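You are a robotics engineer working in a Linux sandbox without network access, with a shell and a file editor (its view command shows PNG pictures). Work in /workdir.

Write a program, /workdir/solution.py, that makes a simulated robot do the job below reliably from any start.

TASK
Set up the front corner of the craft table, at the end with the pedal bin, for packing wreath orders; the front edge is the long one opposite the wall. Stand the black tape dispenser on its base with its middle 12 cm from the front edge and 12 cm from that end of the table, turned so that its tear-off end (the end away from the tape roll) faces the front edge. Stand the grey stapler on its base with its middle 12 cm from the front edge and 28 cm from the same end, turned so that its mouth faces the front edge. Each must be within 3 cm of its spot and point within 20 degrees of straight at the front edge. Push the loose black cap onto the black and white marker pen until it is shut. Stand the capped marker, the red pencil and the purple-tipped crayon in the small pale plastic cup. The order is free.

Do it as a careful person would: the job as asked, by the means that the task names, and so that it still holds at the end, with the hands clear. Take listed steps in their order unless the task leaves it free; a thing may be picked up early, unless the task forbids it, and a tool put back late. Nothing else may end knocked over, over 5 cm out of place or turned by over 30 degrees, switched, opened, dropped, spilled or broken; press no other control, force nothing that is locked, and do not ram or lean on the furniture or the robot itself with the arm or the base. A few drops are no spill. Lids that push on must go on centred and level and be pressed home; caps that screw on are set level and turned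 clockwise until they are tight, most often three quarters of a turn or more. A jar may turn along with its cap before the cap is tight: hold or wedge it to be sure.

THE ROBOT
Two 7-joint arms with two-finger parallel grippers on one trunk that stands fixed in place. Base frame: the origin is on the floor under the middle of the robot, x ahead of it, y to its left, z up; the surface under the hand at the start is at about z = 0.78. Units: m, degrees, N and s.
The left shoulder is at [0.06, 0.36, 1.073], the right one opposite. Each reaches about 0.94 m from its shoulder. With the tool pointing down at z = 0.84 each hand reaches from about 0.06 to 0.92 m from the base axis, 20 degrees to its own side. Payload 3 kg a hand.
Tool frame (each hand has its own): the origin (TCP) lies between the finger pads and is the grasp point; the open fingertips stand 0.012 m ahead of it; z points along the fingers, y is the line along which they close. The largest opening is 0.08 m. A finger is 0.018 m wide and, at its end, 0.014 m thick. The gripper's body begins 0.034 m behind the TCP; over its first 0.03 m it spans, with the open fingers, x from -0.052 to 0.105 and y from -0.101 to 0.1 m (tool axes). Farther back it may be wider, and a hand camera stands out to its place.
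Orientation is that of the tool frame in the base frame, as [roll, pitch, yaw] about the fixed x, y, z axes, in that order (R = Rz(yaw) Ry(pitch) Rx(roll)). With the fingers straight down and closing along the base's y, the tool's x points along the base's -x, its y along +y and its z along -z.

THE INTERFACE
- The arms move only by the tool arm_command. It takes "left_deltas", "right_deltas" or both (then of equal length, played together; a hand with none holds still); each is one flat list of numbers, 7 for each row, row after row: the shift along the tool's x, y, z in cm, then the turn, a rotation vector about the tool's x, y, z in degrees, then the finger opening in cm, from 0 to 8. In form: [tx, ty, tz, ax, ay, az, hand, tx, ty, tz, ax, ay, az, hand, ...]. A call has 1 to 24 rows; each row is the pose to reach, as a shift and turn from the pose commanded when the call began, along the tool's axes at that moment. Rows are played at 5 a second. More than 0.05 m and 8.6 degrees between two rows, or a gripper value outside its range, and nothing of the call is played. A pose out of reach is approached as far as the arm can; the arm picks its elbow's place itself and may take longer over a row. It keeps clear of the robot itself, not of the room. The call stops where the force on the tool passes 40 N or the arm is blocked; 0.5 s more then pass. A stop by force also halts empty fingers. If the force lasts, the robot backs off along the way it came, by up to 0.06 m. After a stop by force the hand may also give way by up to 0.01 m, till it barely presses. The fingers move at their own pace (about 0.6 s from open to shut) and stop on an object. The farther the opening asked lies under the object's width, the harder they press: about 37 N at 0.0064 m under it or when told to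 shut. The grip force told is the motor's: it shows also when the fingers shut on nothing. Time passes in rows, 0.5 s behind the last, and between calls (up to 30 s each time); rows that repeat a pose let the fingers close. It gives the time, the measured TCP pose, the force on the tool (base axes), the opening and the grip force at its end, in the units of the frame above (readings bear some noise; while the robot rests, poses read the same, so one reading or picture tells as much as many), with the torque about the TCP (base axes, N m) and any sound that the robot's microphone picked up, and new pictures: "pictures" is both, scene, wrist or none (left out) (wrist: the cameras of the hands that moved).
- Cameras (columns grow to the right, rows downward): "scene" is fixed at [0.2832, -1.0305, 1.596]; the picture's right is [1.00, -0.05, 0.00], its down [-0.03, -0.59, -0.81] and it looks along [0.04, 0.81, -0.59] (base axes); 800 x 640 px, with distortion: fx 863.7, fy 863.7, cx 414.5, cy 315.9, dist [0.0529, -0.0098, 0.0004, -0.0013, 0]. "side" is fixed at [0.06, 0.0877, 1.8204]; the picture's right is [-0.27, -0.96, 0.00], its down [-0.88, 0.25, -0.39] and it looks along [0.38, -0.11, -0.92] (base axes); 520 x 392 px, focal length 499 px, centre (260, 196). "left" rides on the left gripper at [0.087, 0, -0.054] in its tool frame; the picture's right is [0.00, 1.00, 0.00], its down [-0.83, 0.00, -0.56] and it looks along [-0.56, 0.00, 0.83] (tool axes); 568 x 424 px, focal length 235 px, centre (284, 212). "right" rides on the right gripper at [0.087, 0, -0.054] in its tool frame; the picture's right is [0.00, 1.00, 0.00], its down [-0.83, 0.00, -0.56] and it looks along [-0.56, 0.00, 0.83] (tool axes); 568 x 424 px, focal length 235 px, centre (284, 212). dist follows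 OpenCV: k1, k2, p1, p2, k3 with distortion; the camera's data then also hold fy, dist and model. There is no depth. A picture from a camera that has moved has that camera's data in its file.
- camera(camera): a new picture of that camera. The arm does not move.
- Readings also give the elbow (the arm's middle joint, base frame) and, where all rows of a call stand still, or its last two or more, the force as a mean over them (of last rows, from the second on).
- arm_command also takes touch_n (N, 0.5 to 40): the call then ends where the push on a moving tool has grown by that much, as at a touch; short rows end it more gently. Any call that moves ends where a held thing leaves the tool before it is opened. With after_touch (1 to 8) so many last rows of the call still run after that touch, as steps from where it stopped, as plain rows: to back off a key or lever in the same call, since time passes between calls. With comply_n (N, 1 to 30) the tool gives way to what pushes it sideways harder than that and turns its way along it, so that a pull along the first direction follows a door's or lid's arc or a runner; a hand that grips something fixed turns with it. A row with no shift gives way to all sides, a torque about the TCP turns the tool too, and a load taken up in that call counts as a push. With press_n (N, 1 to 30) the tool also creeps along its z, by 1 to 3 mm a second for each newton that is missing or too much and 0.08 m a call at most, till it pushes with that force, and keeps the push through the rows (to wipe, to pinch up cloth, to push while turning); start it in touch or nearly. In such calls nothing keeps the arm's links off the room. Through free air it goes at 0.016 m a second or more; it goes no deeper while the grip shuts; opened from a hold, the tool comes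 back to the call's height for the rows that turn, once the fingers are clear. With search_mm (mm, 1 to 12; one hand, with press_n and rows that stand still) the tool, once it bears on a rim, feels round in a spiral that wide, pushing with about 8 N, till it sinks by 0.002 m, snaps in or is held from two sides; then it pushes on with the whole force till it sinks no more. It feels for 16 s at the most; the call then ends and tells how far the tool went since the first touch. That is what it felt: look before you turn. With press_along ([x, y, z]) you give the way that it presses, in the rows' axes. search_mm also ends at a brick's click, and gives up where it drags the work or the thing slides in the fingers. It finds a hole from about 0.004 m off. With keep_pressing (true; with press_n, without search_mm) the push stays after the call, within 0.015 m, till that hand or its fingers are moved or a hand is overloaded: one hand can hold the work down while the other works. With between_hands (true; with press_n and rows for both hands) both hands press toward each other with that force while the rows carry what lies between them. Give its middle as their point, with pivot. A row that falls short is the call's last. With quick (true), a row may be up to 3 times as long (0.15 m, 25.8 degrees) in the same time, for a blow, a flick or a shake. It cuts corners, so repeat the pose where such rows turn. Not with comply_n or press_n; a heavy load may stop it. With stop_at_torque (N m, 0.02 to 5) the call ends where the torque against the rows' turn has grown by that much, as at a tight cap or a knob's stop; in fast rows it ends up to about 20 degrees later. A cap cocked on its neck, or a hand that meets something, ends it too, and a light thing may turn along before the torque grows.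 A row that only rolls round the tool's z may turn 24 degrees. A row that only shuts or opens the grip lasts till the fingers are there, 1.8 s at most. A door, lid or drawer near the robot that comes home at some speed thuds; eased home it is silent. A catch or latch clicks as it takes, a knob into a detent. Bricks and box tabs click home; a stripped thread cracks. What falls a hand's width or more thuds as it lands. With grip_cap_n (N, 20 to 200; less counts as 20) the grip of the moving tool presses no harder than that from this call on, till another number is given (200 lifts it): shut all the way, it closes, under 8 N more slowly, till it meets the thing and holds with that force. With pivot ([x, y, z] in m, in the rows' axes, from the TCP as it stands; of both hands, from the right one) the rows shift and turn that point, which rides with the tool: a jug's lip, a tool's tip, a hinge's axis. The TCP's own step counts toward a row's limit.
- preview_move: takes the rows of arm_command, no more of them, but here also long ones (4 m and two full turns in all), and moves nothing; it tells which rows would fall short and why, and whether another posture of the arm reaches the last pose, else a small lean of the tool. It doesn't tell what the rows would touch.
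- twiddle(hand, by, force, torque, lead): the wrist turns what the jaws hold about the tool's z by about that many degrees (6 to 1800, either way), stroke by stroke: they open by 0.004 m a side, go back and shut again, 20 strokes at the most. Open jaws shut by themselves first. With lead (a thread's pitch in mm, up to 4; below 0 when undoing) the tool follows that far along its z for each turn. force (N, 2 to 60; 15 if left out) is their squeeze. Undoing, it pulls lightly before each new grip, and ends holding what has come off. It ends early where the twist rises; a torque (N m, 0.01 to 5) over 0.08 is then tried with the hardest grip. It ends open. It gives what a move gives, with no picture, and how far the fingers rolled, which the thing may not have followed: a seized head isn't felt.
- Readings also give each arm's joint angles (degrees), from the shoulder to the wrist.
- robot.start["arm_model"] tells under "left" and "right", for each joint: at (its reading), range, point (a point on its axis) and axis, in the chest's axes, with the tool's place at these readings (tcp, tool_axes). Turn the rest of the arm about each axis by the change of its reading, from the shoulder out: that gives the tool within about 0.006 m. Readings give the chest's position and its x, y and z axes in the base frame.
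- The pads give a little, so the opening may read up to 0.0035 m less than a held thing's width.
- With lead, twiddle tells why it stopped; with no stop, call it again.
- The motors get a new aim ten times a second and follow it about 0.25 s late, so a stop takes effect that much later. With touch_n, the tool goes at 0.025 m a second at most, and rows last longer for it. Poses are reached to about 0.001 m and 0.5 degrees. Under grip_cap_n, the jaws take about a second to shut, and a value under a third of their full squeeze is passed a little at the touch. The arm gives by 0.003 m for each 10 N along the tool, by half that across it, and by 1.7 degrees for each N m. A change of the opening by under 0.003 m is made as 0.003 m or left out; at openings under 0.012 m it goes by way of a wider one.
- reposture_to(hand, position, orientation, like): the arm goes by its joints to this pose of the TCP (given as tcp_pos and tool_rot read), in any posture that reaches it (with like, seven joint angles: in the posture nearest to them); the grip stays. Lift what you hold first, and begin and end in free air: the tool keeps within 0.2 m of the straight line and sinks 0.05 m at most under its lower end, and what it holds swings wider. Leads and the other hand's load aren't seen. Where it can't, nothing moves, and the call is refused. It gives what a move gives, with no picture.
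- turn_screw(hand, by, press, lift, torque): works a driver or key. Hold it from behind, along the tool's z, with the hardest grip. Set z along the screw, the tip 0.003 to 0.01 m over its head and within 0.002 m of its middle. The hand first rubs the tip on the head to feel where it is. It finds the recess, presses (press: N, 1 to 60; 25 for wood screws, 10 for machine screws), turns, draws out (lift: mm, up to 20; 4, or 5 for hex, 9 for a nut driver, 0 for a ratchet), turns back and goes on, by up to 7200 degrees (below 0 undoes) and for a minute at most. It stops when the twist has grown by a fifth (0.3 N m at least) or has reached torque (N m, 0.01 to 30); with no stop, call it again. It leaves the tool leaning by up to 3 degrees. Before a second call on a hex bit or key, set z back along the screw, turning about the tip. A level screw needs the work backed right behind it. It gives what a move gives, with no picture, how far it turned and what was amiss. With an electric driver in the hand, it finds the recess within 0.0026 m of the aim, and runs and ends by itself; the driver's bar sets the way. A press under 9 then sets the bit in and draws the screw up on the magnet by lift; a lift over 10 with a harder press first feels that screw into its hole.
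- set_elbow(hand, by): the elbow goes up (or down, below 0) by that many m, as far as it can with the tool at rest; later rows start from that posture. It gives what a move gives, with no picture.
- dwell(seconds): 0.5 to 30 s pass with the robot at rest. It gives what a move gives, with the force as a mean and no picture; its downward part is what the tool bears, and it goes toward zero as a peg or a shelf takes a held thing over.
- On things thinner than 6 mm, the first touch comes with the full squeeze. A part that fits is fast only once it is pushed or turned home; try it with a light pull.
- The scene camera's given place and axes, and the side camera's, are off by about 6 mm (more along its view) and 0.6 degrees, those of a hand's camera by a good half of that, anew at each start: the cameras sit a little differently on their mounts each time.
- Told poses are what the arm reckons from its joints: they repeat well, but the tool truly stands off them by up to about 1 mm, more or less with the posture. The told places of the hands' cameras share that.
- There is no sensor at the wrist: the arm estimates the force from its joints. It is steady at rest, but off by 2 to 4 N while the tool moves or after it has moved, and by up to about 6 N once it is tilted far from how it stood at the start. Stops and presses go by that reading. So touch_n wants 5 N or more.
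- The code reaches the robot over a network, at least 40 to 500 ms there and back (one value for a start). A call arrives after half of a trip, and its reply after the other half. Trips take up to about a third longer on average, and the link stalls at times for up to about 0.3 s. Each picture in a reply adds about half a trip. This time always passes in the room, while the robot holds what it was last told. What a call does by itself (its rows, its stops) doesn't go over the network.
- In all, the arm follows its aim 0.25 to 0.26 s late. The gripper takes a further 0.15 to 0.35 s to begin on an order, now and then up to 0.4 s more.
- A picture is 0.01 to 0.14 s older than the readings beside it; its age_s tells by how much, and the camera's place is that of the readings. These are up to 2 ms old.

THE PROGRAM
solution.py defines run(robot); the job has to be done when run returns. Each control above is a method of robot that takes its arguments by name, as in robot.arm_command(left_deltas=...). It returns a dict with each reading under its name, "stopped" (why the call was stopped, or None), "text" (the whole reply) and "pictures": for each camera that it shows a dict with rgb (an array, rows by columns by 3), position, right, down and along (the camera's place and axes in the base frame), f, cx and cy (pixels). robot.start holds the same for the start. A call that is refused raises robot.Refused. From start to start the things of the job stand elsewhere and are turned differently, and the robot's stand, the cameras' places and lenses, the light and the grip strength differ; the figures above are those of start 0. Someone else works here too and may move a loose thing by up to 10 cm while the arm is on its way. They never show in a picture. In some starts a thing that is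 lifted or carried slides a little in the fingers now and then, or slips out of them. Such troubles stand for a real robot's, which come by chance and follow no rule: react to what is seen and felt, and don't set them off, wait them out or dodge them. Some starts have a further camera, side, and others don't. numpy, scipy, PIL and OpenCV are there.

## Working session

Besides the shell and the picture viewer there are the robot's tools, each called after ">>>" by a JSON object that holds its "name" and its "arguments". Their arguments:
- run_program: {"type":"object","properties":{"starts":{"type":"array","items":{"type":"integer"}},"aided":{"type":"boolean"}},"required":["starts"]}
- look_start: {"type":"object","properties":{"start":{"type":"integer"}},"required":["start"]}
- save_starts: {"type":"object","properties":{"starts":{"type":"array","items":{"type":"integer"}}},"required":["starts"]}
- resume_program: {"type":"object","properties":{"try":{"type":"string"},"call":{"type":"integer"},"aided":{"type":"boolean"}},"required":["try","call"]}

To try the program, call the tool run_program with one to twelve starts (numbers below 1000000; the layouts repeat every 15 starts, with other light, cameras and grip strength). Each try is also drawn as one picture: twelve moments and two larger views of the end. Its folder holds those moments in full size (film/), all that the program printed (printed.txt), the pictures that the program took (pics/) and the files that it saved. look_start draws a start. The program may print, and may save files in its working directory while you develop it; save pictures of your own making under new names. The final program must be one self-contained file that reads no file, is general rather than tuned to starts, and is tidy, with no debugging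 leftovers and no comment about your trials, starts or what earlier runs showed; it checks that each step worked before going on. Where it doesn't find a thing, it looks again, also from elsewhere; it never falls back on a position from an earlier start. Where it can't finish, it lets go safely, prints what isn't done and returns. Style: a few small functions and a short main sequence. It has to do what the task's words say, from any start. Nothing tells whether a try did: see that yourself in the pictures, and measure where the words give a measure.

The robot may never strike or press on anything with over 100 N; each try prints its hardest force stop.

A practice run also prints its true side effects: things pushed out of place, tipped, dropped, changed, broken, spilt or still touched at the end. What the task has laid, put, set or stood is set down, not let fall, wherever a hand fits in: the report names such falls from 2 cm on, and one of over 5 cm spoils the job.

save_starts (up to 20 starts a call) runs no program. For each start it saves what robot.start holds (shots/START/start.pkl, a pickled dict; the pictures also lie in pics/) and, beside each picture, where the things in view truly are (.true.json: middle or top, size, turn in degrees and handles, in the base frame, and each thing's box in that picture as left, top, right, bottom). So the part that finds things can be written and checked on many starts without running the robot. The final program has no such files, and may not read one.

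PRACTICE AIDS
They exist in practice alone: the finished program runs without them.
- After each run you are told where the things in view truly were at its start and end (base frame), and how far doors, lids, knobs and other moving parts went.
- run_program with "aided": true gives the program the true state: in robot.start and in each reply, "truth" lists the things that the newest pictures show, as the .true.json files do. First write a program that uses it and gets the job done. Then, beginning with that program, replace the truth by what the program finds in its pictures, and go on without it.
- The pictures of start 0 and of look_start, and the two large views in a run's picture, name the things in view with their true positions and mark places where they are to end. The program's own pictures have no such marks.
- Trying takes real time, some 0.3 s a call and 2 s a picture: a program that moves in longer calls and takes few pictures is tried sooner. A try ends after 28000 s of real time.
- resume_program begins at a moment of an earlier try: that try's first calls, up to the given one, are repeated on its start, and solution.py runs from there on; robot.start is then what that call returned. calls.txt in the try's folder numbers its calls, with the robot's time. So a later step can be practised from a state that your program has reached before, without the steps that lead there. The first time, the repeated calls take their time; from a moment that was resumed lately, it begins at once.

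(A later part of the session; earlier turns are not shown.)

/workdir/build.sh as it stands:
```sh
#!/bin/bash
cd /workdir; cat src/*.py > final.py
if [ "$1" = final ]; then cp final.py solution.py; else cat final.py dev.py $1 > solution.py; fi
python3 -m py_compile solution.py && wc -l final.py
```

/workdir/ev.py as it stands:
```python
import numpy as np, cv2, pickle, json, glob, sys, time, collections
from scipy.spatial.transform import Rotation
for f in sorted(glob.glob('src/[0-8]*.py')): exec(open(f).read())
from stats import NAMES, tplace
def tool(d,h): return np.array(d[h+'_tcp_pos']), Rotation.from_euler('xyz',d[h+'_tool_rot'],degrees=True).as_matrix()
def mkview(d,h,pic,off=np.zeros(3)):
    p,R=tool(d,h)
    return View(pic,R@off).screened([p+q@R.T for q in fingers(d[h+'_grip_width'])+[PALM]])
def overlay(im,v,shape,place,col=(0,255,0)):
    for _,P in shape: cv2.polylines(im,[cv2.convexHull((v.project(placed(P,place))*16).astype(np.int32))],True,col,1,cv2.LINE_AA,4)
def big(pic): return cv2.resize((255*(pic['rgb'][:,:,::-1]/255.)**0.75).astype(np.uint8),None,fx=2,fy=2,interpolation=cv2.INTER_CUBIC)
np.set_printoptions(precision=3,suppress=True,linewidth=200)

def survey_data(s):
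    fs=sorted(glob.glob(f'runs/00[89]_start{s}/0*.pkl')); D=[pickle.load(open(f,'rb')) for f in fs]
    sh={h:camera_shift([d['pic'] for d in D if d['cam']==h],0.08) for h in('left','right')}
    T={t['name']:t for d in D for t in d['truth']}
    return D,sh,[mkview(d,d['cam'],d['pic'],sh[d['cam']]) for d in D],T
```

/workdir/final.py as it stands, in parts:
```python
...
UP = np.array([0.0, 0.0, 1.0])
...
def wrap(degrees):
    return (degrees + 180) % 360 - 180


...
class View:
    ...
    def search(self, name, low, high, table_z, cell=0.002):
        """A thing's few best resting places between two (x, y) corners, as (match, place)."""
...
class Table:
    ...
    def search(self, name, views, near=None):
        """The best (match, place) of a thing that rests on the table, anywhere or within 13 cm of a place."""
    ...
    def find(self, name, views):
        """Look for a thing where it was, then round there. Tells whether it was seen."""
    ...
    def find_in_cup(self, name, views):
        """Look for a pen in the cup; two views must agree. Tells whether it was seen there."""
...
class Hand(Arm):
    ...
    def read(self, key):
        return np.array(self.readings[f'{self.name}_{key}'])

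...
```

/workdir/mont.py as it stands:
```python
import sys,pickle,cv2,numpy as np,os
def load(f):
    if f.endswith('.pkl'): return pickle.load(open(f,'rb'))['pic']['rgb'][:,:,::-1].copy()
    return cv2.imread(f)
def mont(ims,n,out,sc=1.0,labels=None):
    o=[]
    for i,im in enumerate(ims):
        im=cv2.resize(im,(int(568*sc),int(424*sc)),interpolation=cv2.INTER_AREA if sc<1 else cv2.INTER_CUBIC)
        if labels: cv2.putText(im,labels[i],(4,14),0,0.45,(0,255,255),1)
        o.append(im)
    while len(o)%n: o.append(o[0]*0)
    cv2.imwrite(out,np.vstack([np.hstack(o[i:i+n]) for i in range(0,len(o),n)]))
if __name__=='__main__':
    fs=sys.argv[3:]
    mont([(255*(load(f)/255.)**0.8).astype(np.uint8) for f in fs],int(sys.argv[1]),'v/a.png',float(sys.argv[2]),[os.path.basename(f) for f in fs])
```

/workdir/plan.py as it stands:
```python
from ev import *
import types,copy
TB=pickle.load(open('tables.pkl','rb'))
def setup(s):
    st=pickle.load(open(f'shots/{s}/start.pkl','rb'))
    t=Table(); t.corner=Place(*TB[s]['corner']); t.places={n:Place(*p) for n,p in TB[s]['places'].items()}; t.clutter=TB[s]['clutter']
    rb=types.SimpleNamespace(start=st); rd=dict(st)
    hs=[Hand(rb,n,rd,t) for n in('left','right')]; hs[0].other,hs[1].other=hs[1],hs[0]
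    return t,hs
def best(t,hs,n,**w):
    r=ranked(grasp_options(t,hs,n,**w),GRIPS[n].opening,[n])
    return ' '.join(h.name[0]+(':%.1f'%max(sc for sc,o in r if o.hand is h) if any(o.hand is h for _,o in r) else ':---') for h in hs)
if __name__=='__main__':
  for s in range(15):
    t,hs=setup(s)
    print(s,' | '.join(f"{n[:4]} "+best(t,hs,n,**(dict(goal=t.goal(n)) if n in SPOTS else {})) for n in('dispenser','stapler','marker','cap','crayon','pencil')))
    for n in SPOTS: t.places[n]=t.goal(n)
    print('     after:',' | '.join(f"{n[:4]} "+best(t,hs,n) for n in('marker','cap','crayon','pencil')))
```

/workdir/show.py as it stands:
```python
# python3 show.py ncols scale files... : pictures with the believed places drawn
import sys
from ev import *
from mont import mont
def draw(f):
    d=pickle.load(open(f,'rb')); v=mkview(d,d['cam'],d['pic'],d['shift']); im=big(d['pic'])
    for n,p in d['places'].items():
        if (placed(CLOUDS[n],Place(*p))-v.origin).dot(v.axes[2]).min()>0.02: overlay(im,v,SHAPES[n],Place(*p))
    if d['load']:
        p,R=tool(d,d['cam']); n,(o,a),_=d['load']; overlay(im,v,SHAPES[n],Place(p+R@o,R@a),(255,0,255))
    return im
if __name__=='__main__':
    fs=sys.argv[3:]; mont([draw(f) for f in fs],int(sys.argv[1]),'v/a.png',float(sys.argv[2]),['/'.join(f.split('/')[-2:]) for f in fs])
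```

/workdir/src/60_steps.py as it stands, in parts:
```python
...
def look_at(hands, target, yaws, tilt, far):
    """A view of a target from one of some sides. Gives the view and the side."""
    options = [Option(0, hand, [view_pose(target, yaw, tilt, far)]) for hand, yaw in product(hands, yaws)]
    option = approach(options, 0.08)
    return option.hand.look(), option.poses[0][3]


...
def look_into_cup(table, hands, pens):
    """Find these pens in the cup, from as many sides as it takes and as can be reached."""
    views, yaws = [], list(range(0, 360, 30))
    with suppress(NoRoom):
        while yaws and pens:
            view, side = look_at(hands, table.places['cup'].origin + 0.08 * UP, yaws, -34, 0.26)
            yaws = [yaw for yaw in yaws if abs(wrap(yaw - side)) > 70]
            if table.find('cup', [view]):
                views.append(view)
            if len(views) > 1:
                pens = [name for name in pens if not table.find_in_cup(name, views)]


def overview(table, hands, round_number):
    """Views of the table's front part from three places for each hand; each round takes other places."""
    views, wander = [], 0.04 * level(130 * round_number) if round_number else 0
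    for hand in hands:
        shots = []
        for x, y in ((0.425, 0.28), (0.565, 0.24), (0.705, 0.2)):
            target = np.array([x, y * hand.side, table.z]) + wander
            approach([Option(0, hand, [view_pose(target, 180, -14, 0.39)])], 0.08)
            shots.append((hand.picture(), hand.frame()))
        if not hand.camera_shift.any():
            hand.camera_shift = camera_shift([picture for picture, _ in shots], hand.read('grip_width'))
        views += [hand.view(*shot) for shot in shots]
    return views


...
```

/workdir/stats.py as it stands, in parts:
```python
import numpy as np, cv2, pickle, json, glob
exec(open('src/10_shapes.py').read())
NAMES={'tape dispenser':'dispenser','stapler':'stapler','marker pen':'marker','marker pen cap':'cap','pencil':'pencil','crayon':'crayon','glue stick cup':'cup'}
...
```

```bash
cd /workdir; head -5 stats.py; sed -i "s#^exec(open('src/10_shapes.py').read())#exec(open('src/00_head.py').read()); exec(open('src/10_shapes.py').read())#" stats.py; export OMP_NUM_THREADS=1; (timeout 550 python3 mock.py 0 7 0 0 > m1.txt 2>&1 &) ; timeout 550 python3 mock.py 8 14 0 0 > m2.txt 2>&1; sleep 20; cat m1.txt m2.txt
```

```text
import numpy as np, cv2, pickle, json, glob
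exec(open('src/10_shapes.py').read())
NAMES={'tape dispenser':'dispenser','stapler':'stapler','marker pen':'marker','marker pen cap':'cap','pencil':'pencil','crayon':'crayon','glue stick cup':'cup'}
def tplace(t,n):
    c=np.array(t['centre'],float); a=np.radians(t['yaw']); u=np.array([np.cos(a),np.sin(a),0])
Traceback (most recent call last):
  File "/workdir/mock.py", line 61, in <module>
    a=sys.argv; order=list(JOBS)
                           ^^^^
NameError: name 'JOBS' is not defined
Traceback (most recent call last):
  File "/workdir/mock.py", line 61, in <module>
    a=sys.argv; order=list(JOBS)
                           ^^^^
NameError: name 'JOBS' is not defined
```

```bash
cd /workdir; sed -i "s#src/\[0-8\]\*.py#src/*.py#" ev.py; export OMP_NUM_THREADS=1; (timeout 550 python3 mock.py 0 7 0 0 > m1.txt 2>&1 &) ; timeout 550 python3 mock.py 8 14 0 0 > m2.txt 2>&1; sleep 20; cat m1.txt m2.txt
```

```text
0  OK mark 0.08 cap 0.16 capp 0.09 disp 0.03 stap 0.03 cray 0.09 penc 0.1  []
1  OK mark 0.05 cap 0.16 capp 0.09 disp 0.03 stap 0.03 cray 0.09 penc 0.1  []
2  OK mark 0.08 cap 0.16 capp 0.09 disp 0.03 stap 0.03 cray 0.09 penc 0.1  []
3  OK mark 0.08 cap 0.16 capp 0.09 disp 0.03 stap 0.03 cray 0.09 penc 0.1  []
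4  OK mark 0.05 cap 0.16 capp 0.09 disp 0.03 stap 0.03 cray 0.09 penc 0.1  []
5  OK mark 0.06 cap 0.16 capp 0.09 disp 0.03 stap 0.03 cray 0.09 penc 0.09  []
6  OK mark 0.05 cap 0.16 capp 0.11 disp 0.03 stap 0.03 cray 0.09 penc 0.09  []
7  OK mark 0.09 cap 0.19 capp 0.09 disp 0.03 stap 0.03 cray 0.09 penc 0.09  []
8  OK mark 0.09 cap 0.16 capp 0.09 disp 0.04 stap 0.03 cray 0.09 penc 0.1  []
9  OK mark 0.05 cap 0.16 capp 0.09 disp 0.03 stap 0.03 cray 0.09 penc 0.1  []
10  OK mark 0.08 cap 0.16 capp 0.09 disp 0.03 stap 0.03 cray 0.09 penc 0.1  []
11  OK mark 0.07 cap 0.16 capp 0.09 disp 0.03 stap 0.03 cray 0.09 penc 0.1  []
12  OK mark 0.09 cap 0.16 capp 0.09 disp 0.03 stap 0.03 cray 0.09 penc 0.09 ['marker'] []
13  OK mark 0.09 cap 0.19 capp 0.09 disp 0.04 stap 0.03 cray 0.09 penc 0.09  []
14  OK mark 0.05 cap 0.16 capp 0.09 disp 0.03 stap 0.03 cray 0.09 penc 0.09  []
```

```bash
cd /workdir; ./build.sh
```

```text
1439 final.py
```

>>> {"name": "run_program", "arguments": {"starts": [69,70,71,72,73,74], "aided": true}}

```text
start 69: the program ran to its end; ended at 524 s after 243 calls; force stops 0; side effects: none; picture: runs/039_start69/film.png
truly, at the start (base frame, m): marker pen middle [0.541, -0.16, 0.789], turned 0.0 degrees; glue stick cup middle [0.747, -0.042, 0.81], turned 21.0 degrees; pencil middle [0.327, -0.015, 0.784], turned -84.0 degrees; crayon middle [0.468, 0.269, 0.784], turned -57.0 degrees; tape dispenser middle [0.492, 0.017, 0.816], turned -120.0 degrees; craft table right corner top [0.43, -0.26, 0.78], turned -90.0 degrees; stapler middle [0.313, 0.257, 0.796], turned -90.0 degrees; marker pen cap middle [0.54, -0.36, 0.802], turned -90.0 degrees; sponge middle [0.73, -0.39, 0.796]; small bowl middle [0.71, -0.23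, 0.801], turned -90.0 degrees; bead jar lid middle [0.815, -0.305, 0.859], turned -90.0 degrees; bead jar middle [0.815, -0.305, 0.821], turned -90.0 degrees; stapler arm middle [0.313, 0.256, 0.821], turned to -0.0 degrees (shut 0.0, open 9.0); brush water jar middle [0.87, -0.41, 0.822], turned -90.0 degrees
truly, at the end (base frame, m): marker pen middle [0.749, -0.057, 0.84], turned -173.0 degrees; glue stick cup middle [0.747, -0.043, 0.81], turned 22.0 degrees; pencil middle [0.737, -0.071, 0.86], turned 96.0 degrees; crayon middle [0.755, -0.028, 0.827], turned 122.0 degrees; tape dispenser middle [0.422, -0.353, 0.816], turned -1.0 degrees; craft table right corner top [0.43, -0.26, 0.78], turned -90.0 degrees; stapler middle [0.42, -0.193, 0.796], turned 0.0 degrees
truly, parts that move: stapler arm turns from 0 (shut) to 9 (open) degrees: -0 at the start, -0 to 0.1 on the way, -0 at the end
Done: the capped marker is in its place.
Done: the dispenser is in its place.
Done: the stapler is in its place.
Done: the crayon is in its place.
Done: the pencil is in its place.
cpu 114 calls 243 MB 427

start 70: the program ran to its end; ended at 563 s after 240 calls; force stops 0; side effects: none; picture: runs/039_start70/film.png
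truly, at the start (base frame, m): marker pen middle [0.541, -0.16, 0.789], turned 0.0 degrees; glue stick cup middle [0.614, -0.125, 0.81], turned 6.0 degrees; pencil middle [0.35, -0.07, 0.784], turned -90.0 degrees; crayon middle [0.498, 0.365, 0.784], turned -7.0 degrees; tape dispenser middle [0.48, -0.05, 0.816], turned -120.0 degrees; craft table right corner top [0.43, -0.26, 0.78], turned -90.0 degrees; stapler middle [0.332, 0.241, 0.796], turned -90.0 degrees; marker pen cap middle [0.54, -0.36, 0.802], turned -90.0 degrees; stapler arm middle [0.332, 0.24, 0.821], turned to -0.0 degrees (shut 0.0, open 9.0); small bowl middle [0.71, -0.23, 0.801], turned -90.0 degrees; bead jar lid middle [0.815, -0.305, 0.859], turned -90.0 degrees; sponge middle [0.73, -0.39, 0.796]; bead jar middle [0.815, -0.305, 0.821], turned -90.0 degrees
truly, at the end (base frame, m): marker pen middle [0.614, -0.14, 0.84], turned -169.0 degrees; glue stick cup middle [0.616, -0.126, 0.81], turned 5.0 degrees; pencil middle [0.628, -0.154, 0.859], turned 90.0 degrees; crayon middle [0.606, -0.112, 0.826], turned -117.0 degrees; tape dispenser middle [0.417, -0.36, 0.816], turned 0.0 degrees; craft table right corner top [0.43, -0.26, 0.78], turned -90.0 degrees; stapler middle [0.417, -0.2, 0.796], turned 0.0 degrees
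truly, parts that move: stapler arm turns from 0 (shut) to 9 (open) degrees: -0 at the start, -0 to 0.2 on the way, -0 at the end
Done: the capped marker is in its place.
Done: the dispenser is in its place.
Done: the stapler is in its place.
Done: the crayon is in its place.
Done: the pencil is in its place.
cpu 115 calls 240 MB 426

start 71: the program ran to its end; ended at 672 s after 280 calls; force stops 0; side effects: none; picture: runs/039_start71/film.png
truly, at the start (base frame, m): marker pen middle [0.541, -0.16, 0.789], turned 0.0 degrees; glue stick cup middle [0.681, -0.112, 0.81], turned 1.0 degrees; pencil middle [0.366, -0.025, 0.784], turned -100.0 degrees; crayon middle [0.527, 0.296, 0.784], turned -35.0 degrees; tape dispenser middle [0.52, 0.0, 0.816], turned -120.0 degrees; craft table right corner top [0.43, -0.26, 0.78], turned -90.0 degrees; stapler middle [0.4, 0.309, 0.796], turned -90.0 degrees; marker pen cap middle [0.54, -0.36, 0.802], turned -90.0 degrees; stapler arm middle [0.4, 0.308, 0.821], turned to -0.0 degrees (shut 0.0, open 9.0); small bowl middle [0.71, -0.23, 0.801], turned -90.0 degrees; bead jar lid middle [0.815, -0.305, 0.859], turned -90.0 degrees
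truly, at the end (base frame, m): marker pen middle [0.681, -0.126, 0.841], turned 177.0 degrees; glue stick cup middle [0.681, -0.112, 0.81], turned 1.0 degrees; pencil middle [0.693, -0.139, 0.861], turned 86.0 degrees; crayon middle [0.675, -0.098, 0.825], turned -127.0 degrees; tape dispenser middle [0.422, -0.356, 0.816], turned 0.0 degrees; craft table right corner top [0.43, -0.26, 0.78], turned -90.0 degrees; stapler middle [0.42, -0.197, 0.796], turned 0.0 degrees
truly, parts that move: stapler arm turns from 0 (shut) to 9 (open) degrees: -0 at the start, -0 to -0 on the way, -0 at the end
Setback: the dispenser slipped out of the fingers
Done: the capped marker is in its place.
Done: the dispenser is in its place.
Done: the stapler is in its place.
Done: the crayon is in its place.
Done: the pencil is in its place.
cpu 144 calls 280 MB 457

start 72: the program ran to its end; ended at 477 s after 239 calls; force stops 0; side effects: none; picture: runs/039_start72/film.png
truly, at the start (base frame, m): marker pen middle [0.691, -0.11, 0.789], turned 0.0 degrees; glue stick cup middle [0.741, 0.017, 0.81], turned 101.0 degrees; pencil middle [0.468, 0.077, 0.784], turned 92.0 degrees; crayon middle [0.637, 0.186, 0.784], turned -40.0 degrees; tape dispenser middle [0.63, 0.0, 0.816], turned -120.0 degrees; craft table right corner top [0.58, -0.21, 0.78], turned -90.0 degrees; stapler middle [0.467, 0.327, 0.796], turned -90.0 degrees; stapler arm middle [0.467, 0.326, 0.821], turned to -0.0 degrees (shut 0.0, open 9.0); marker pen cap middle [0.69, -0.31, 0.802], turned -90.0 degrees
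truly, at the end (base frame, m): marker pen middle [0.739, 0.002, 0.84], turned -173.0 degrees; glue stick cup middle [0.741, 0.017, 0.81], turned 101.0 degrees; pencil middle [0.736, 0.046, 0.861], turned 124.0 degrees; crayon middle [0.732, 0.03, 0.829], turned -135.0 degrees; tape dispenser middle [0.566, -0.309, 0.816], turned 0.0 degrees; craft table right corner top [0.58, -0.21, 0.78], turned -90.0 degrees; stapler middle [0.568, -0.149, 0.796], turned 0.0 degrees
truly, parts that move: stapler arm turns from 0 (shut) to 9 (open) degrees: -0 at the start, -0 to -0 on the way, -0 at the end
Setback: the pencil is not to be seen in the cup
Done: the capped marker is in its place.
Done: the dispenser is in its place.
Done: the stapler is in its place.
Done: the crayon is in its place.
Not confirmed: the pencil was stood in the cup but is not to be seen there.
cpu 112 calls 238 MB 425

start 73: the program ran to its end; ended at 503 s after 230 calls; force stops 0; side effects: none; picture: runs/039_start73/film.png
truly, at the start (base frame, m): marker pen middle [0.541, 0.04, 0.789], turned 0.0 degrees; glue stick cup middle [0.598, 0.121, 0.81], turned -67.0 degrees; pencil middle [0.352, 0.206, 0.784], turned -106.0 degrees; crayon middle [0.547, 0.307, 0.784], turned 13.0 degrees; tape dispenser middle [0.48, 0.15, 0.816], turned -120.0 degrees; craft table right corner top [0.43, -0.06, 0.78], turned -90.0 degrees; stapler middle [0.562, 0.5, 0.796], turned -90.0 degrees; bead jar lid middle [0.815, -0.105, 0.859], turned -90.0 degrees; stapler arm middle [0.562, 0.498, 0.821], turned to -0.0 degrees (shut 0.0, open 9.0); marker pen cap middle [0.54, -0.16, 0.802], turned -90.0 degrees; sponge middle [0.73, -0.19, 0.796]; bead jar middle [0.815,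 -0.105, 0.821], turned -90.0 degrees; small bowl middle [0.71, -0.03, 0.801], turned -90.0 degrees; brush water jar middle [0.87, -0.21, 0.822], turned -90.0 degrees
truly, at the end (base frame, m): marker pen middle [0.6, 0.106, 0.84], turned -171.0 degrees; glue stick cup middle [0.598, 0.12, 0.81], turned -67.0 degrees; pencil middle [0.582, 0.119, 0.87], turned 173.0 degrees; crayon middle [0.595, 0.136, 0.826], turned -140.0 degrees; tape dispenser middle [0.42, -0.162, 0.816], turned 0.0 degrees; craft table right corner top [0.43, -0.06, 0.78], turned -90.0 degrees; stapler middle [0.424, 0.0, 0.796], turned 0.0 degrees
truly, parts that move: stapler arm turns from 0 (shut) to 9 (open) degrees: -0 at the start, -0 to 1.6 on the way, -0 at the end
Done: the capped marker is in its place.
Done: the dispenser is in its place.
Done: the stapler is in its place.
Done: the crayon is in its place.
Done: the pencil is in its place.
cpu 103 calls 230 MB 429

start 74: the program ran to its end; ended at 612 s after 297 calls; force stops 1, the hardest at 40 N; side effects: none; picture: runs/039_start74/film.png
truly, at the start (base frame, m): marker pen middle [0.491, 0.04, 0.789], turned 0.0 degrees; glue stick cup middle [0.565, 0.098, 0.81], turned 170.0 degrees; pencil middle [0.263, 0.138, 0.784], turned -94.0 degrees; crayon middle [0.362, 0.53, 0.784], turned 136.0 degrees; tape dispenser middle [0.451, 0.221, 0.816], turned -120.0 degrees; craft table right corner top [0.38, -0.06, 0.78], turned -90.0 degrees; stapler middle [0.266, 0.341, 0.796], turned -90.0 degrees; bead jar lid middle [0.765, -0.105, 0.859], turned -90.0 degrees; bead jar middle [0.765, -0.105, 0.821], turned -90.0 degrees; sponge middle [0.68, -0.19, 0.796]; brush water jar middle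 [0.82, -0.21, 0.822], turned -90.0 degrees; small bowl middle [0.66, -0.03, 0.801], turned -90.0 degrees; marker pen cap middle [0.49, -0.16, 0.802], turned -90.0 degrees; stapler arm middle [0.266, 0.34, 0.821], turned to -0.0 degrees (shut 0.0, open 9.0); paint dish middle [0.835, -0.01, 0.793], turned -90.0 degrees; craft brush middle [0.94, -0.149, 0.784], turned -87.0 degrees
truly, at the end (base frame, m): marker pen middle [0.566, 0.083, 0.84], turned -163.0 degrees; glue stick cup middle [0.566, 0.097, 0.81], turned 170.0 degrees; pencil middle [0.582, 0.072, 0.859], turned 100.0 degrees; crayon middle [0.55, 0.093, 0.83], turned -79.0 degrees; tape dispenser middle [0.369, -0.162, 0.816], turned 0.0 degrees; craft table right corner top [0.38, -0.06, 0.78], turned -90.0 degrees; stapler middle [0.37, -0.001, 0.796], turned 0.0 degrees
truly, parts that move: stapler arm turns from 0 (shut) to 9 (open) degrees: -0 at the start, -0 to -0 on the way, -0 at the end
Setback: the pencil slipped out of the fingers
Done: the capped marker is in its place.
Done: the dispenser is in its place.
Done: the stapler is in its place.
Done: the crayon is in its place.
Done: the pencil is in its place.
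cpu 160 calls 296 MB 458
```

```bash
cd /workdir; grep -h -E "stock" runs/039_start*/log.txt | cut -c1-60 | awk 'NR%3==2' | head -12; grep -n -B14 -A8 "STOP" runs/039_start74/log.txt | cut -c1-190 | head -90
```

```text
[36]    stock 0.7795 [ 0.3   -0.474  0.78 ] {'dispenser': [0
[22]    stock 0.78 [ 0.297 -0.477  0.78 ] {'dispenser': [0.4
[238]    stock 0.7797 [ 0.297 -0.48   0.78 ] {'cup': [0.613,
[127]    stock 0.7801 [ 0.3   -0.477  0.78 ] {'stapler': [0.
[278]    stock 0.7801 [ 0.3   -0.477  0.78 ] {'cup': [0.68, 
[226]    stock 0.7796 [ 0.447 -0.429  0.78 ] {'cup': [0.742,
[36]    stock 0.7799 [ 0.3   -0.282  0.78 ] {'dispenser': [0
[22]    stock 0.78 [ 0.249 -0.282  0.78 ] {'dispenser': [0.4
[226]    stock 0.7788 [ 0.249 -0.282  0.779] {'cup': [0.564,
27-[48]      > fetch cap
28-[52]        approach right [  0.488  -0.155   0.897 240.      0.   ] j [ 25   5   1 142   0  33 -35]
29-[53]          truth marker [0.499, 0.122, 0.877] -171.0 45 pic 8
30-[53]        find cap True 0.9 err mm [0.8, -1.0, -0.7] az 0 tilt 0 true -90.0 0
31-[56]        feel right left mm 0.3 F [ 1.2 -0.5 -1.2]
32-[57]        grip right 0 0.0174
33-[59]      approach right [  0.499  -0.116   0.974 270.    -45.1  ] j [   2   -2   18  141   68   46 -122]
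34-[60]      > push_cap_on left right
35-[61]          truth marker [0.498, -0.017, 0.878] -171.0 45 pic 9
36-[61]          truth cap [0.499, -0.105, 0.964] -52.0 45 pic 9
37-[61]        check cap before [-0.2 15.7] 89.9 after [-1.2 14.7] 86.7 tilt 42 true [-1.1 14.1] 45
38-[63]        check marker before [25.7  5.1] 0.2 after [26.1  4. ] 0.2 tilt 45 true [26.2  4.2] 45
39-[67]        feel right left mm 1.0 F [ 1.1 -3.7 -0.1]
40-[68]        HEARD snap
41:[68]        STOP stopped in row 10 (right hand): it sank and bears again, or is held from two sides; the commanded pose is now the measured one
42-[69]      grip left 0.041999999999999996 0.0416
43-[70]    > lower_into_cup right
44-[71]        truth marker [0.5, -0.009, 0.868] -171.0 47 pic 11
45-[71]        truth cap [0.501, -0.047, 0.904] -50.0 47 pic 11
46-[71]      check capped marker before [ 2.1 67.3] -93.5 after [ 0.7 67.1] -90.4 tilt 47 true [-0.2 67. ] 47
47-[75]      approach right [  0.484   0.029   0.99  270.    -10.785] j [ 23   7  18 125   9  42 -56]
48-[76]        truth marker [0.484, 0.042, 0.924] -167.0 11 pic 12
49-[76]        truth cap [0.484, 0.032, 0.976] -60.0 11 pic 12
--
107-[169]      feel left left mm 10.6 F [-2.4 -1.   0.8]
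108-[170]        truth crayon [0.548, 0.092, 0.83] 147.0 90 pic 27
109-[170]      find cup False 0.44 err mm [0.5, -1.1, -1.2] az 0 tilt 0 true 171.0 0
110-[171]      grip left 0.018000000000000002 0.0177
111-[172]    > look_into_cup
112-[177]      find cup True 0.72 err mm [-2.5, 0.6, -1.2] az 0 tilt 0 true 171.0 0
113-[182]      find cup True 0.77 err mm [0.0, 0.6, -1.2] az 0 tilt 0 true 171.0 0
114-[182]      in cup capped marker True [0.65, 0.69] err mm [0.1, 1.1, -4.2] az -89 tilt 26 true -164.0 29
115-[182]      in cup crayon True [0.72, 0.72] err mm [4.8, -3.7, -2.9] az 134 tilt 10 true -81.0 90
116-[182]  > stand_in_cup pencil
117-[182]    > fetch pencil
118-[188]      approach right [  0.258   0.085   0.873 -93.389 -10.   ] j [ 64   8   3 146  11  17 -30]
119-[189]      find pencil True 0.8 err mm [0.6, -0.3, -1.5] az -94 tilt 90 true -94.0 0
120-[192]      feel right left mm 0.4 F [ 1.8 -0.4  1.4]
121:[193]      STOP stopped in row 1 (right hand): the force on the tool passed its limit at 40 N (the readings are from after the stop); the commanded pose is now the measured one
122-[193]      grip right 0 0.006
123-[193]    > lower_into_cup right
124-[196]      grip right 0.0314 0.0309
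125-[196]      SETBACK the pencil slipped out of the fingers
126-[196]  > let_go
127-[198]  > survey
128-[198]    > overview
129-[218]    stock 0.7788 [ 0.249 -0.282  0.779] {'cup': [0.564, 0.095], 'capped marker': [0.565, 0.08], 'dispenser': [0.368, -0.163], 'stapler': [0.368, -0.0], 'crayon': [0.552, 0.085], 'pe
```

```bash
cd /workdir; tail -60 runs/039_start72/log.txt | cut -c1-190; ls runs/039_start72/*.pkl | tail -16
```

```text
[140]      grip left 0.061 0.0614
[142]        truth stapler [0.568, -0.149, 0.796] 0.0 0 pic 23
[142]      find stapler True 0.77 err mm [0.5, 0.0, -16.4] az 180 tilt 90 true 0.0 0
[142]    > look_from_side stapler
[147]      find stapler True 0.73 err mm [-0.8, -2.1, -16.4] az 180 tilt 90 true 0.0 0
[147]  > stand_in_cup crayon
[147]    > fetch crayon
[149]      approach left [  0.611   0.208   0.874 140.    -10.   ] j [ 23  19  -8 129  17  24 -38]
[150]      find crayon True 0.83 err mm [1.8, -1.0, -0.4] az -40 tilt 90 true -40.0 0
[153]      feel left left mm 0.9 F [ 0.3  0.4 -0.1]
[154]      grip left 0 0.0067
[154]    > lower_into_cup left
[156]      approach left [  0.683   0.146   0.948 255.     55.79 ] j [ 18  35 -15  94  64  81  50]
[157]        truth crayon [0.684, 0.15, 0.913] 75.0 66 pic 26
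[157]      find cup True 0.79 err mm [0.5, -0.7, -0.4] az 0 tilt 0 true 101.0 0
[162]      feel left left mm 11.5 F [ 0.4 -1.5  0.5]
[163]        truth crayon [0.725, 0.022, 0.83] -78.0 90 pic 27
[163]      find cup False 0.48 err mm [0.5, -0.7, -0.4] az 0 tilt 0 true 101.0 0
[164]      grip left 0.018000000000000002 0.0177
[165]    > look_into_cup
[170]        truth crayon [0.731, 0.022, 0.829] -178.0 94 pic 28
[170]      find cup True 0.75 err mm [1.0, 1.0, -0.4] az 0 tilt 0 true 101.0 0
[175]      find cup True 0.79 err mm [1.0, -0.5, -0.4] az 0 tilt 0 true 101.0 0
[175]      in cup capped marker True [0.72, 0.76] err mm [2.1, -0.1, -3.4] az -93 tilt 26 true -174.0 29
[175]      in cup crayon True [0.78, 0.75] err mm [1.9, -4.8, -1.3] az -141 tilt 11 true -178.0 94
[175]  > stand_in_cup pencil
[175]    > fetch pencil
[177]      approach left [  0.466   0.133   0.874  91.777 -10.   ] j [ 14   6  14 147  18  23 -76]
[178]      find pencil True 0.8 err mm [0.5, -2.2, -0.7] az 92 tilt 90 true 92.0 0
[181]      feel left left mm 0.8 F [ 0.5 -0.8 -0.5]
[182]      grip left 0 0.0054
[182]    > lower_into_cup left
[185]      approach left [  0.671   0.127   1.006 270.     56.   ] j [ 21  22 -13 108  71  66  58]
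[186]        truth pencil [0.67, 0.138, 0.956] -89.0 67 pic 31
[186]      find cup True 0.73 err mm [0.8, -1.3, -0.4] az 0 tilt 0 true 101.0 0
[191]      feel left left mm 10.4 F [ 0.  -2.1  0.1]
[192]        truth pencil [0.758, 0.016, 0.87] 31.0 90 pic 32
[192]      find cup False 0.43 err mm [0.8, -1.3, -0.4] az 0 tilt 0 true 101.0 0
[193]      grip left 0.0174 0.0174
[194]    > look_into_cup
[199]        truth pencil [0.736, 0.046, 0.861] 124.0 117 pic 33
[199]        truth crayon [0.732, 0.03, 0.829] -135.0 104 pic 33
[199]      find cup True 0.71 err mm [1.0, 1.2, -0.4] az 0 tilt 0 true 101.0 0
[204]      find cup True 0.75 err mm [1.0, -0.1, -0.4] az 0 tilt 0 true 101.0 0
[204]      in cup capped marker True [0.72, 0.76] err mm [3.1, 0.3, -3.4] az -94 tilt 26 true -173.0 29
[204]      in cup crayon True [0.79, 0.79] err mm [17.4, -0.5, -2.2] az -46 tilt 16 true -135.0 104
[204]      in cup pencil False False err mm [22.8, -29.8, 7.2] az 1 tilt 0 true 124.0 117
[204]    SETBACK the pencil is not to be seen in the cup
[204]  > let_go
[206]  > survey
[206]    > overview
[226]    stock 0.7796 [ 0.447 -0.429  0.78 ] {'cup': [0.742, 0.017], 'capped marker': [0.742, 0.002], 'dispenser': [0.566, -0.311], 'stapler': [0.566, -0.149], 'crayon': [0.749, 0.03], 'penc
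[226]    > look_into_cup
[229]      find cup True 0.69 err mm [-0.5, 0.8, -0.4] az 0 tilt 0 true 101.0 0
[236]      find cup True 0.74 err mm [1.0, 0.1, -0.4] az 0 tilt 0 true 101.0 0
[236]      in cup capped marker True [0.67, 0.76] err mm [1.7, 0.5, -3.4] az -94 tilt 26 true -173.0 29
[236]      in cup crayon True [0.77, 0.77] err mm [16.7, -0.1, -2.1] az -42 tilt 15 true -135.0 104
[236]      in cup pencil False False err mm [22.8, -29.6, 7.2] az 1 tilt 0 true 124.0 117
[236]    stock 0.7796 [ 0.447 -0.429  0.78 ] {'cup': [0.742, 0.017], 'capped marker': [0.741, 0.003], 'dispenser': [0.566, -0.311], 'stapler': [0.566, -0.149], 'crayon': [0.749, 0.03], 'penc
[236]  > let_go
runs/039_start72/027_lower_into_cup.pkl
runs/039_start72/028_look_into_cup.pkl
runs/039_start72/029_look_into_cup.pkl
runs/039_start72/030_fetch.pkl
runs/039_start72/031_lower_into_cup.pkl
runs/039_start72/032_lower_into_cup.pkl
runs/039_start72/033_look_into_cup.pkl
runs/039_start72/034_look_into_cup.pkl
runs/039_start72/035_overview.pkl
runs/039_start72/036_overview.pkl
runs/039_start72/037_overview.pkl
runs/039_start72/038_overview.pkl
runs/039_start72/039_overview.pkl
runs/039_start72/040_overview.pkl
runs/039_start72/041_look_into_cup.pkl
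runs/039_start72/042_look_into_cup.pkl
```

```bash
cd /workdir; export OMP_NUM_THREADS=1; R=runs/039_start72; python3 show.py 2 0.6 $R/033*.pkl $R/034*.pkl $R/041*.pkl $R/042*.pkl; sed -n 1,26p runs/039_start74/log.txt | cut -c1-170; grep -n "193\|192" runs/039_start74/calls.txt | cut -c1-250 | head
```

```text
[0]  > survey
[0]    > overview
[5]        truth marker [0.491, 0.04, 0.789] 0.0 90 pic 1
[5]        truth cup [0.565, 0.098, 0.81] 170.0 0 pic 1
[5]        truth pencil [0.263, 0.138, 0.784] -94.0 0 pic 1
[5]        truth crayon [0.362, 0.53, 0.784] 136.0 0 pic 1
[5]        truth dispenser [0.451, 0.221, 0.816] -120.0 0 pic 1
[5]        truth stapler [0.266, 0.341, 0.796] -90.0 0 pic 1
[11]      camera [-2.3  0.5 -3. ]
[16]        truth cap [0.49, -0.16, 0.802] -90.0 0 pic 4
[22]      camera [-3.5  1.   1.3]
[22]    stock 0.78 [ 0.249 -0.282  0.78 ] {'dispenser': [0.45, 0.222], 'stapler': [0.264, 0.342], 'cup': [0.563, 0.099], 'marker': [0.49, 0.04], 'pencil': [0.261, 0.137],
[22]    > feel_table
[26]      approach left [  0.469   0.518   0.83  180.     15.   ] j [-23  14   3 139  -8  41 -13]
[29]      feel left left mm 43.2 F [-0.5 -2.2  1.1]
[32]      approach left [  0.389   0.418   0.83  180.     15.   ] j [-17   2   8 158  -5  35  -5]
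[35]      feel left left mm 43.5 F [ 1.2 -0.5 -1.3]
[36]    stock 0.7788 [ 0.249 -0.282  0.779] {'dispenser': [0.45, 0.223], 'stapler': [0.264, 0.341], 'cup': [0.564, 0.099], 'marker': [0.49, 0.04], 'pencil': [0.261, 0.137
[36]  > stand_in_cup capped marker
[36]    > shut_marker
[36]      > fetch marker
[40]        approach left [ 0.49   0.015  0.873 90.     0.   ] j [ 37  18   1 127   0  35 -51]
[41]        find marker True 0.84 err mm [0.2, 0.5, -1.2] az 90 tilt 90 true 0.0 90
[44]        feel left left mm 1.1 F [ 0.5 -1.6  0. ]
[45]        grip left 0 0.0166
[48]      approach left [  0.499   0.144   0.862 270.     45.2  ] j [ 32  14 -15 139  81  47  39]
91:91 193.4 s arm_command
92:92 193.5 s camera
192:192 385.2 s arm_command
193:193 386.3 s arm_command
```

View /workdir/v/a.png

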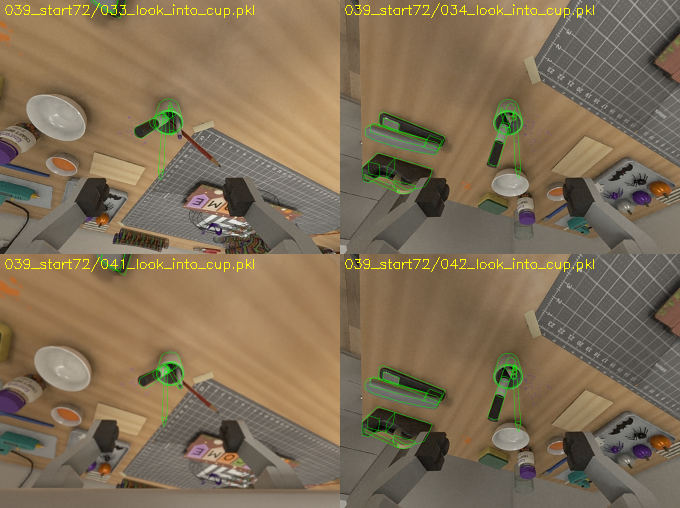

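```bash
cd /workdir; cat > estop.py <<'E'
import glob,re
for f in sorted(glob.glob('runs/0[23][0-9]_*/log.txt')):
    L=open(f).read().split('\n'); z=[l.split()[2] for l in L if ' stock ' in l]
    th=[l.split()[2] for i,l in enumerate(L) if 'feel ' in l and any('feel_table' in x for x in L[max(0,i-6):i])]
    out=[]
    for i,l in enumerate(L):
        if 'passed its limit' in l:
            step=[x for x in L[:i] if '> ' in x][-1].split('> ')[1]; ap=[x for x in L[:i] if 'approach' in x][-1]
            out.append((step,'closing' if 'grip' in L[i+1] and ' 0 ' in L[i+1] else 'moving',re.sub(' +',' ',ap.split('approach')[1].split(' j')[0])))
    rods=[L[i].split()[2][0]+L[i].split()[4] for i in range(len(L)) if re.search(r'grip \w+ 0 0.00[4-9]',L[i])]
    if len(z)>1: print(f.split('/')[1],z[1],''.join(t[0] for t in th),rods,out or '')
E
python3 estop.py | cut -c1-220
```

```text
020_start30 0.7801 lr ['r0.0068', 'l0.006'] 
020_start32 0.7796 lr ['r0.0067', 'l0.0058'] 
020_start39 0.7801 lr ['l0.0066', 'l0.0053'] 
020_start40 0.7796 lr ['l0.0067', 'l0.0053'] 
020_start41 0.7797 lr ['l0.0067', 'l0.0054'] 
020_start42 0.7799 lr ['l0.0065', 'l0.0052'] 
020_start43 0.7791 lr ['l0.0067', 'r0.0053'] 
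020_start44 0.7797 lr ['l0.0066', 'r0.0053'] 
023_start45 0.7798 lr ['r0.0066', 'l0.0059'] 
023_start46 0.7797 lr ['l0.0068', 'r0.0053'] 
023_start47 0.78 lr ['r0.0066', 'l0.0055'] 
023_start48 0.7794 lr ['l0.0067', 'l0.0054'] 
023_start49 0.7796 lr ['l0.0068', 'r0.0055', 'r0.0055'] 
023_start50 0.78 l ['l0.0068', 'r0.0054'] 
023_start51 0.7799 lr ['r0.0068', 'r0.0055'] [('feel_table left', 'moving', ' left [ 0.472 0.371 0.83 180. 0. ]')]
023_start52 0.7799 lr ['r0.0066', 'l0.0055'] 
023_start53 0.7797 lr ['l0.0067', 'r0.0061'] [('feel_table left', 'moving', ' left [ 0.392 0.518 0.83 180. 0. ]')]
023_start54 0.7798 lr ['l0.0068', 'l0.0056'] [('feel_table left', 'moving', ' left [ 0.52 0.32 0.83 180. 0. ]')]
023_start55 0.7796 lr ['l0.007', 'l0.0055'] 
023_start56 0.7796 lr ['l0.007', 'l0.0055'] 
026_start57 0.7799 rl ['l0.0066', 'l0.0055'] 
026_start58 0.7792 rr ['l0.0068', 'r0.0054'] 
026_start59 0.7798 rr ['l0.0067', 'r0.0054'] 
026_start60 0.7791 rr ['r0.0064', 'l0.006'] 
026_start61 0.7795 rr ['l0.0068', 'r0.0055'] 
026_start62 0.7797 rl ['r0.0067', 'l0.0056', 'l0.0054'] 
026_start63 0.7798 rr ['l0.0067', 'l0.0054'] 
026_start64 0.7798 rr ['l0.0067', 'r0.0055'] 
026_start65 0.7794 ll ['l0.0067', 'r0.0059'] [('feel_table', 'moving', ' left [ 0.338 0.521 0.83 180. 0. ]')]
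026_start66 0.78  [] 
026_start67 0.7798 rl ['r0.0065', 'l0.0053'] 
026_start68 0.7788 rr ['l0.0067', 'r0.006'] 
032_start2014 0.78 rr ['l0.0069', 'r0.006'] 
032_start2025 0.7802 rr ['r0.007', 'l0.0063'] 
032_start2047 0.78 rl ['r0.0064', 'l0.0061'] 
032_start2052 0.78 rl ['l0.0068', 'l0.0054'] 
032_start2053 0.7796 rr ['l0.0066', 'r0.006'] 
032_start2057 0.7794 rl ['r0.0067', 'l0.0055'] 
032_start2068 0.7802 rr ['l0.0064', 'r0.0054'] 
032_start2079 0.7797 rr ['l0.0067', 'l0.0053'] 
032_start2083 0.7797 rr ['l0.0063', 'r0.0059', 'r0.0054'] 
032_start2089 0.7797 rr ['l0.0068', 'r0.0062'] 
032_start2093 0.7799 rr ['l0.0066', 'r0.0054'] 
032_start66 0.779 rr ['r0.0066', 'r0.0059'] 
036_start21 0.7793 rr ['l0.0066', 'l0.0059'] 
036_start53 0.7803 rr ['l0.0067', 'l0.0055'] [('feel_table', 'moving', ' right [ 0.552 -0.082 0.83 180. 0. ]')]
037_start21 0.7793 rr ['r0.0066', 'r0.0063', 'r0.0059'] [('fetch crayon', 'closing', ' right [ 0.594 0.166 0.874 239.821 -10. ]')]
039_start69 0.7795 rl ['r0.0067', 'l0.0059'] 
039_start70 0.7797 rr ['l0.0067', 'l0.0054'] 
039_start71 0.7801 rr ['l0.0067', 'l0.0054'] 
039_start72 0.7796 rl ['l0.0067', 'l0.0054'] 
039_start73 0.7799 ll ['l0.0066', 'r0.0055'] 
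039_start74 0.7788 ll ['l0.0068', 'r0.006', 'r0.006'] [('fetch pencil', 'closing', ' right [ 0.258 0.085 0.873 -93.389 -10. ]')]
```

```bash
cd /workdir; python3 - <<'E'
p='src/60_steps.py'; s=open(p).read()
a=s.index("    views, yaws = [], list(range(0, 360, 30))"); b=s.index("def overview")
s=s[:a]+'''    views, sides = [], []
    for apart in (0, 90, 90, 60):
        yaws = [yaw for yaw in range(0, 360, 30) if all(abs(wrap(yaw - side)) >= apart for side in sides)]
        with suppress(NoRoom):
            view, side = look_at(hands, table.places['cup'].origin + 0.08 * UP, yaws, -34, 0.26)
            sides.append(side)
            if table.find('cup', [view]):
                views.append(view)
            if len(views) > 1:
                pens = [name for name in pens if not table.find_in_cup(name, views)]
        if not pens:
            return


'''+s[b:]
open(p,'w').write(s)
E
./build.sh
```

```text
1442 final.py
```

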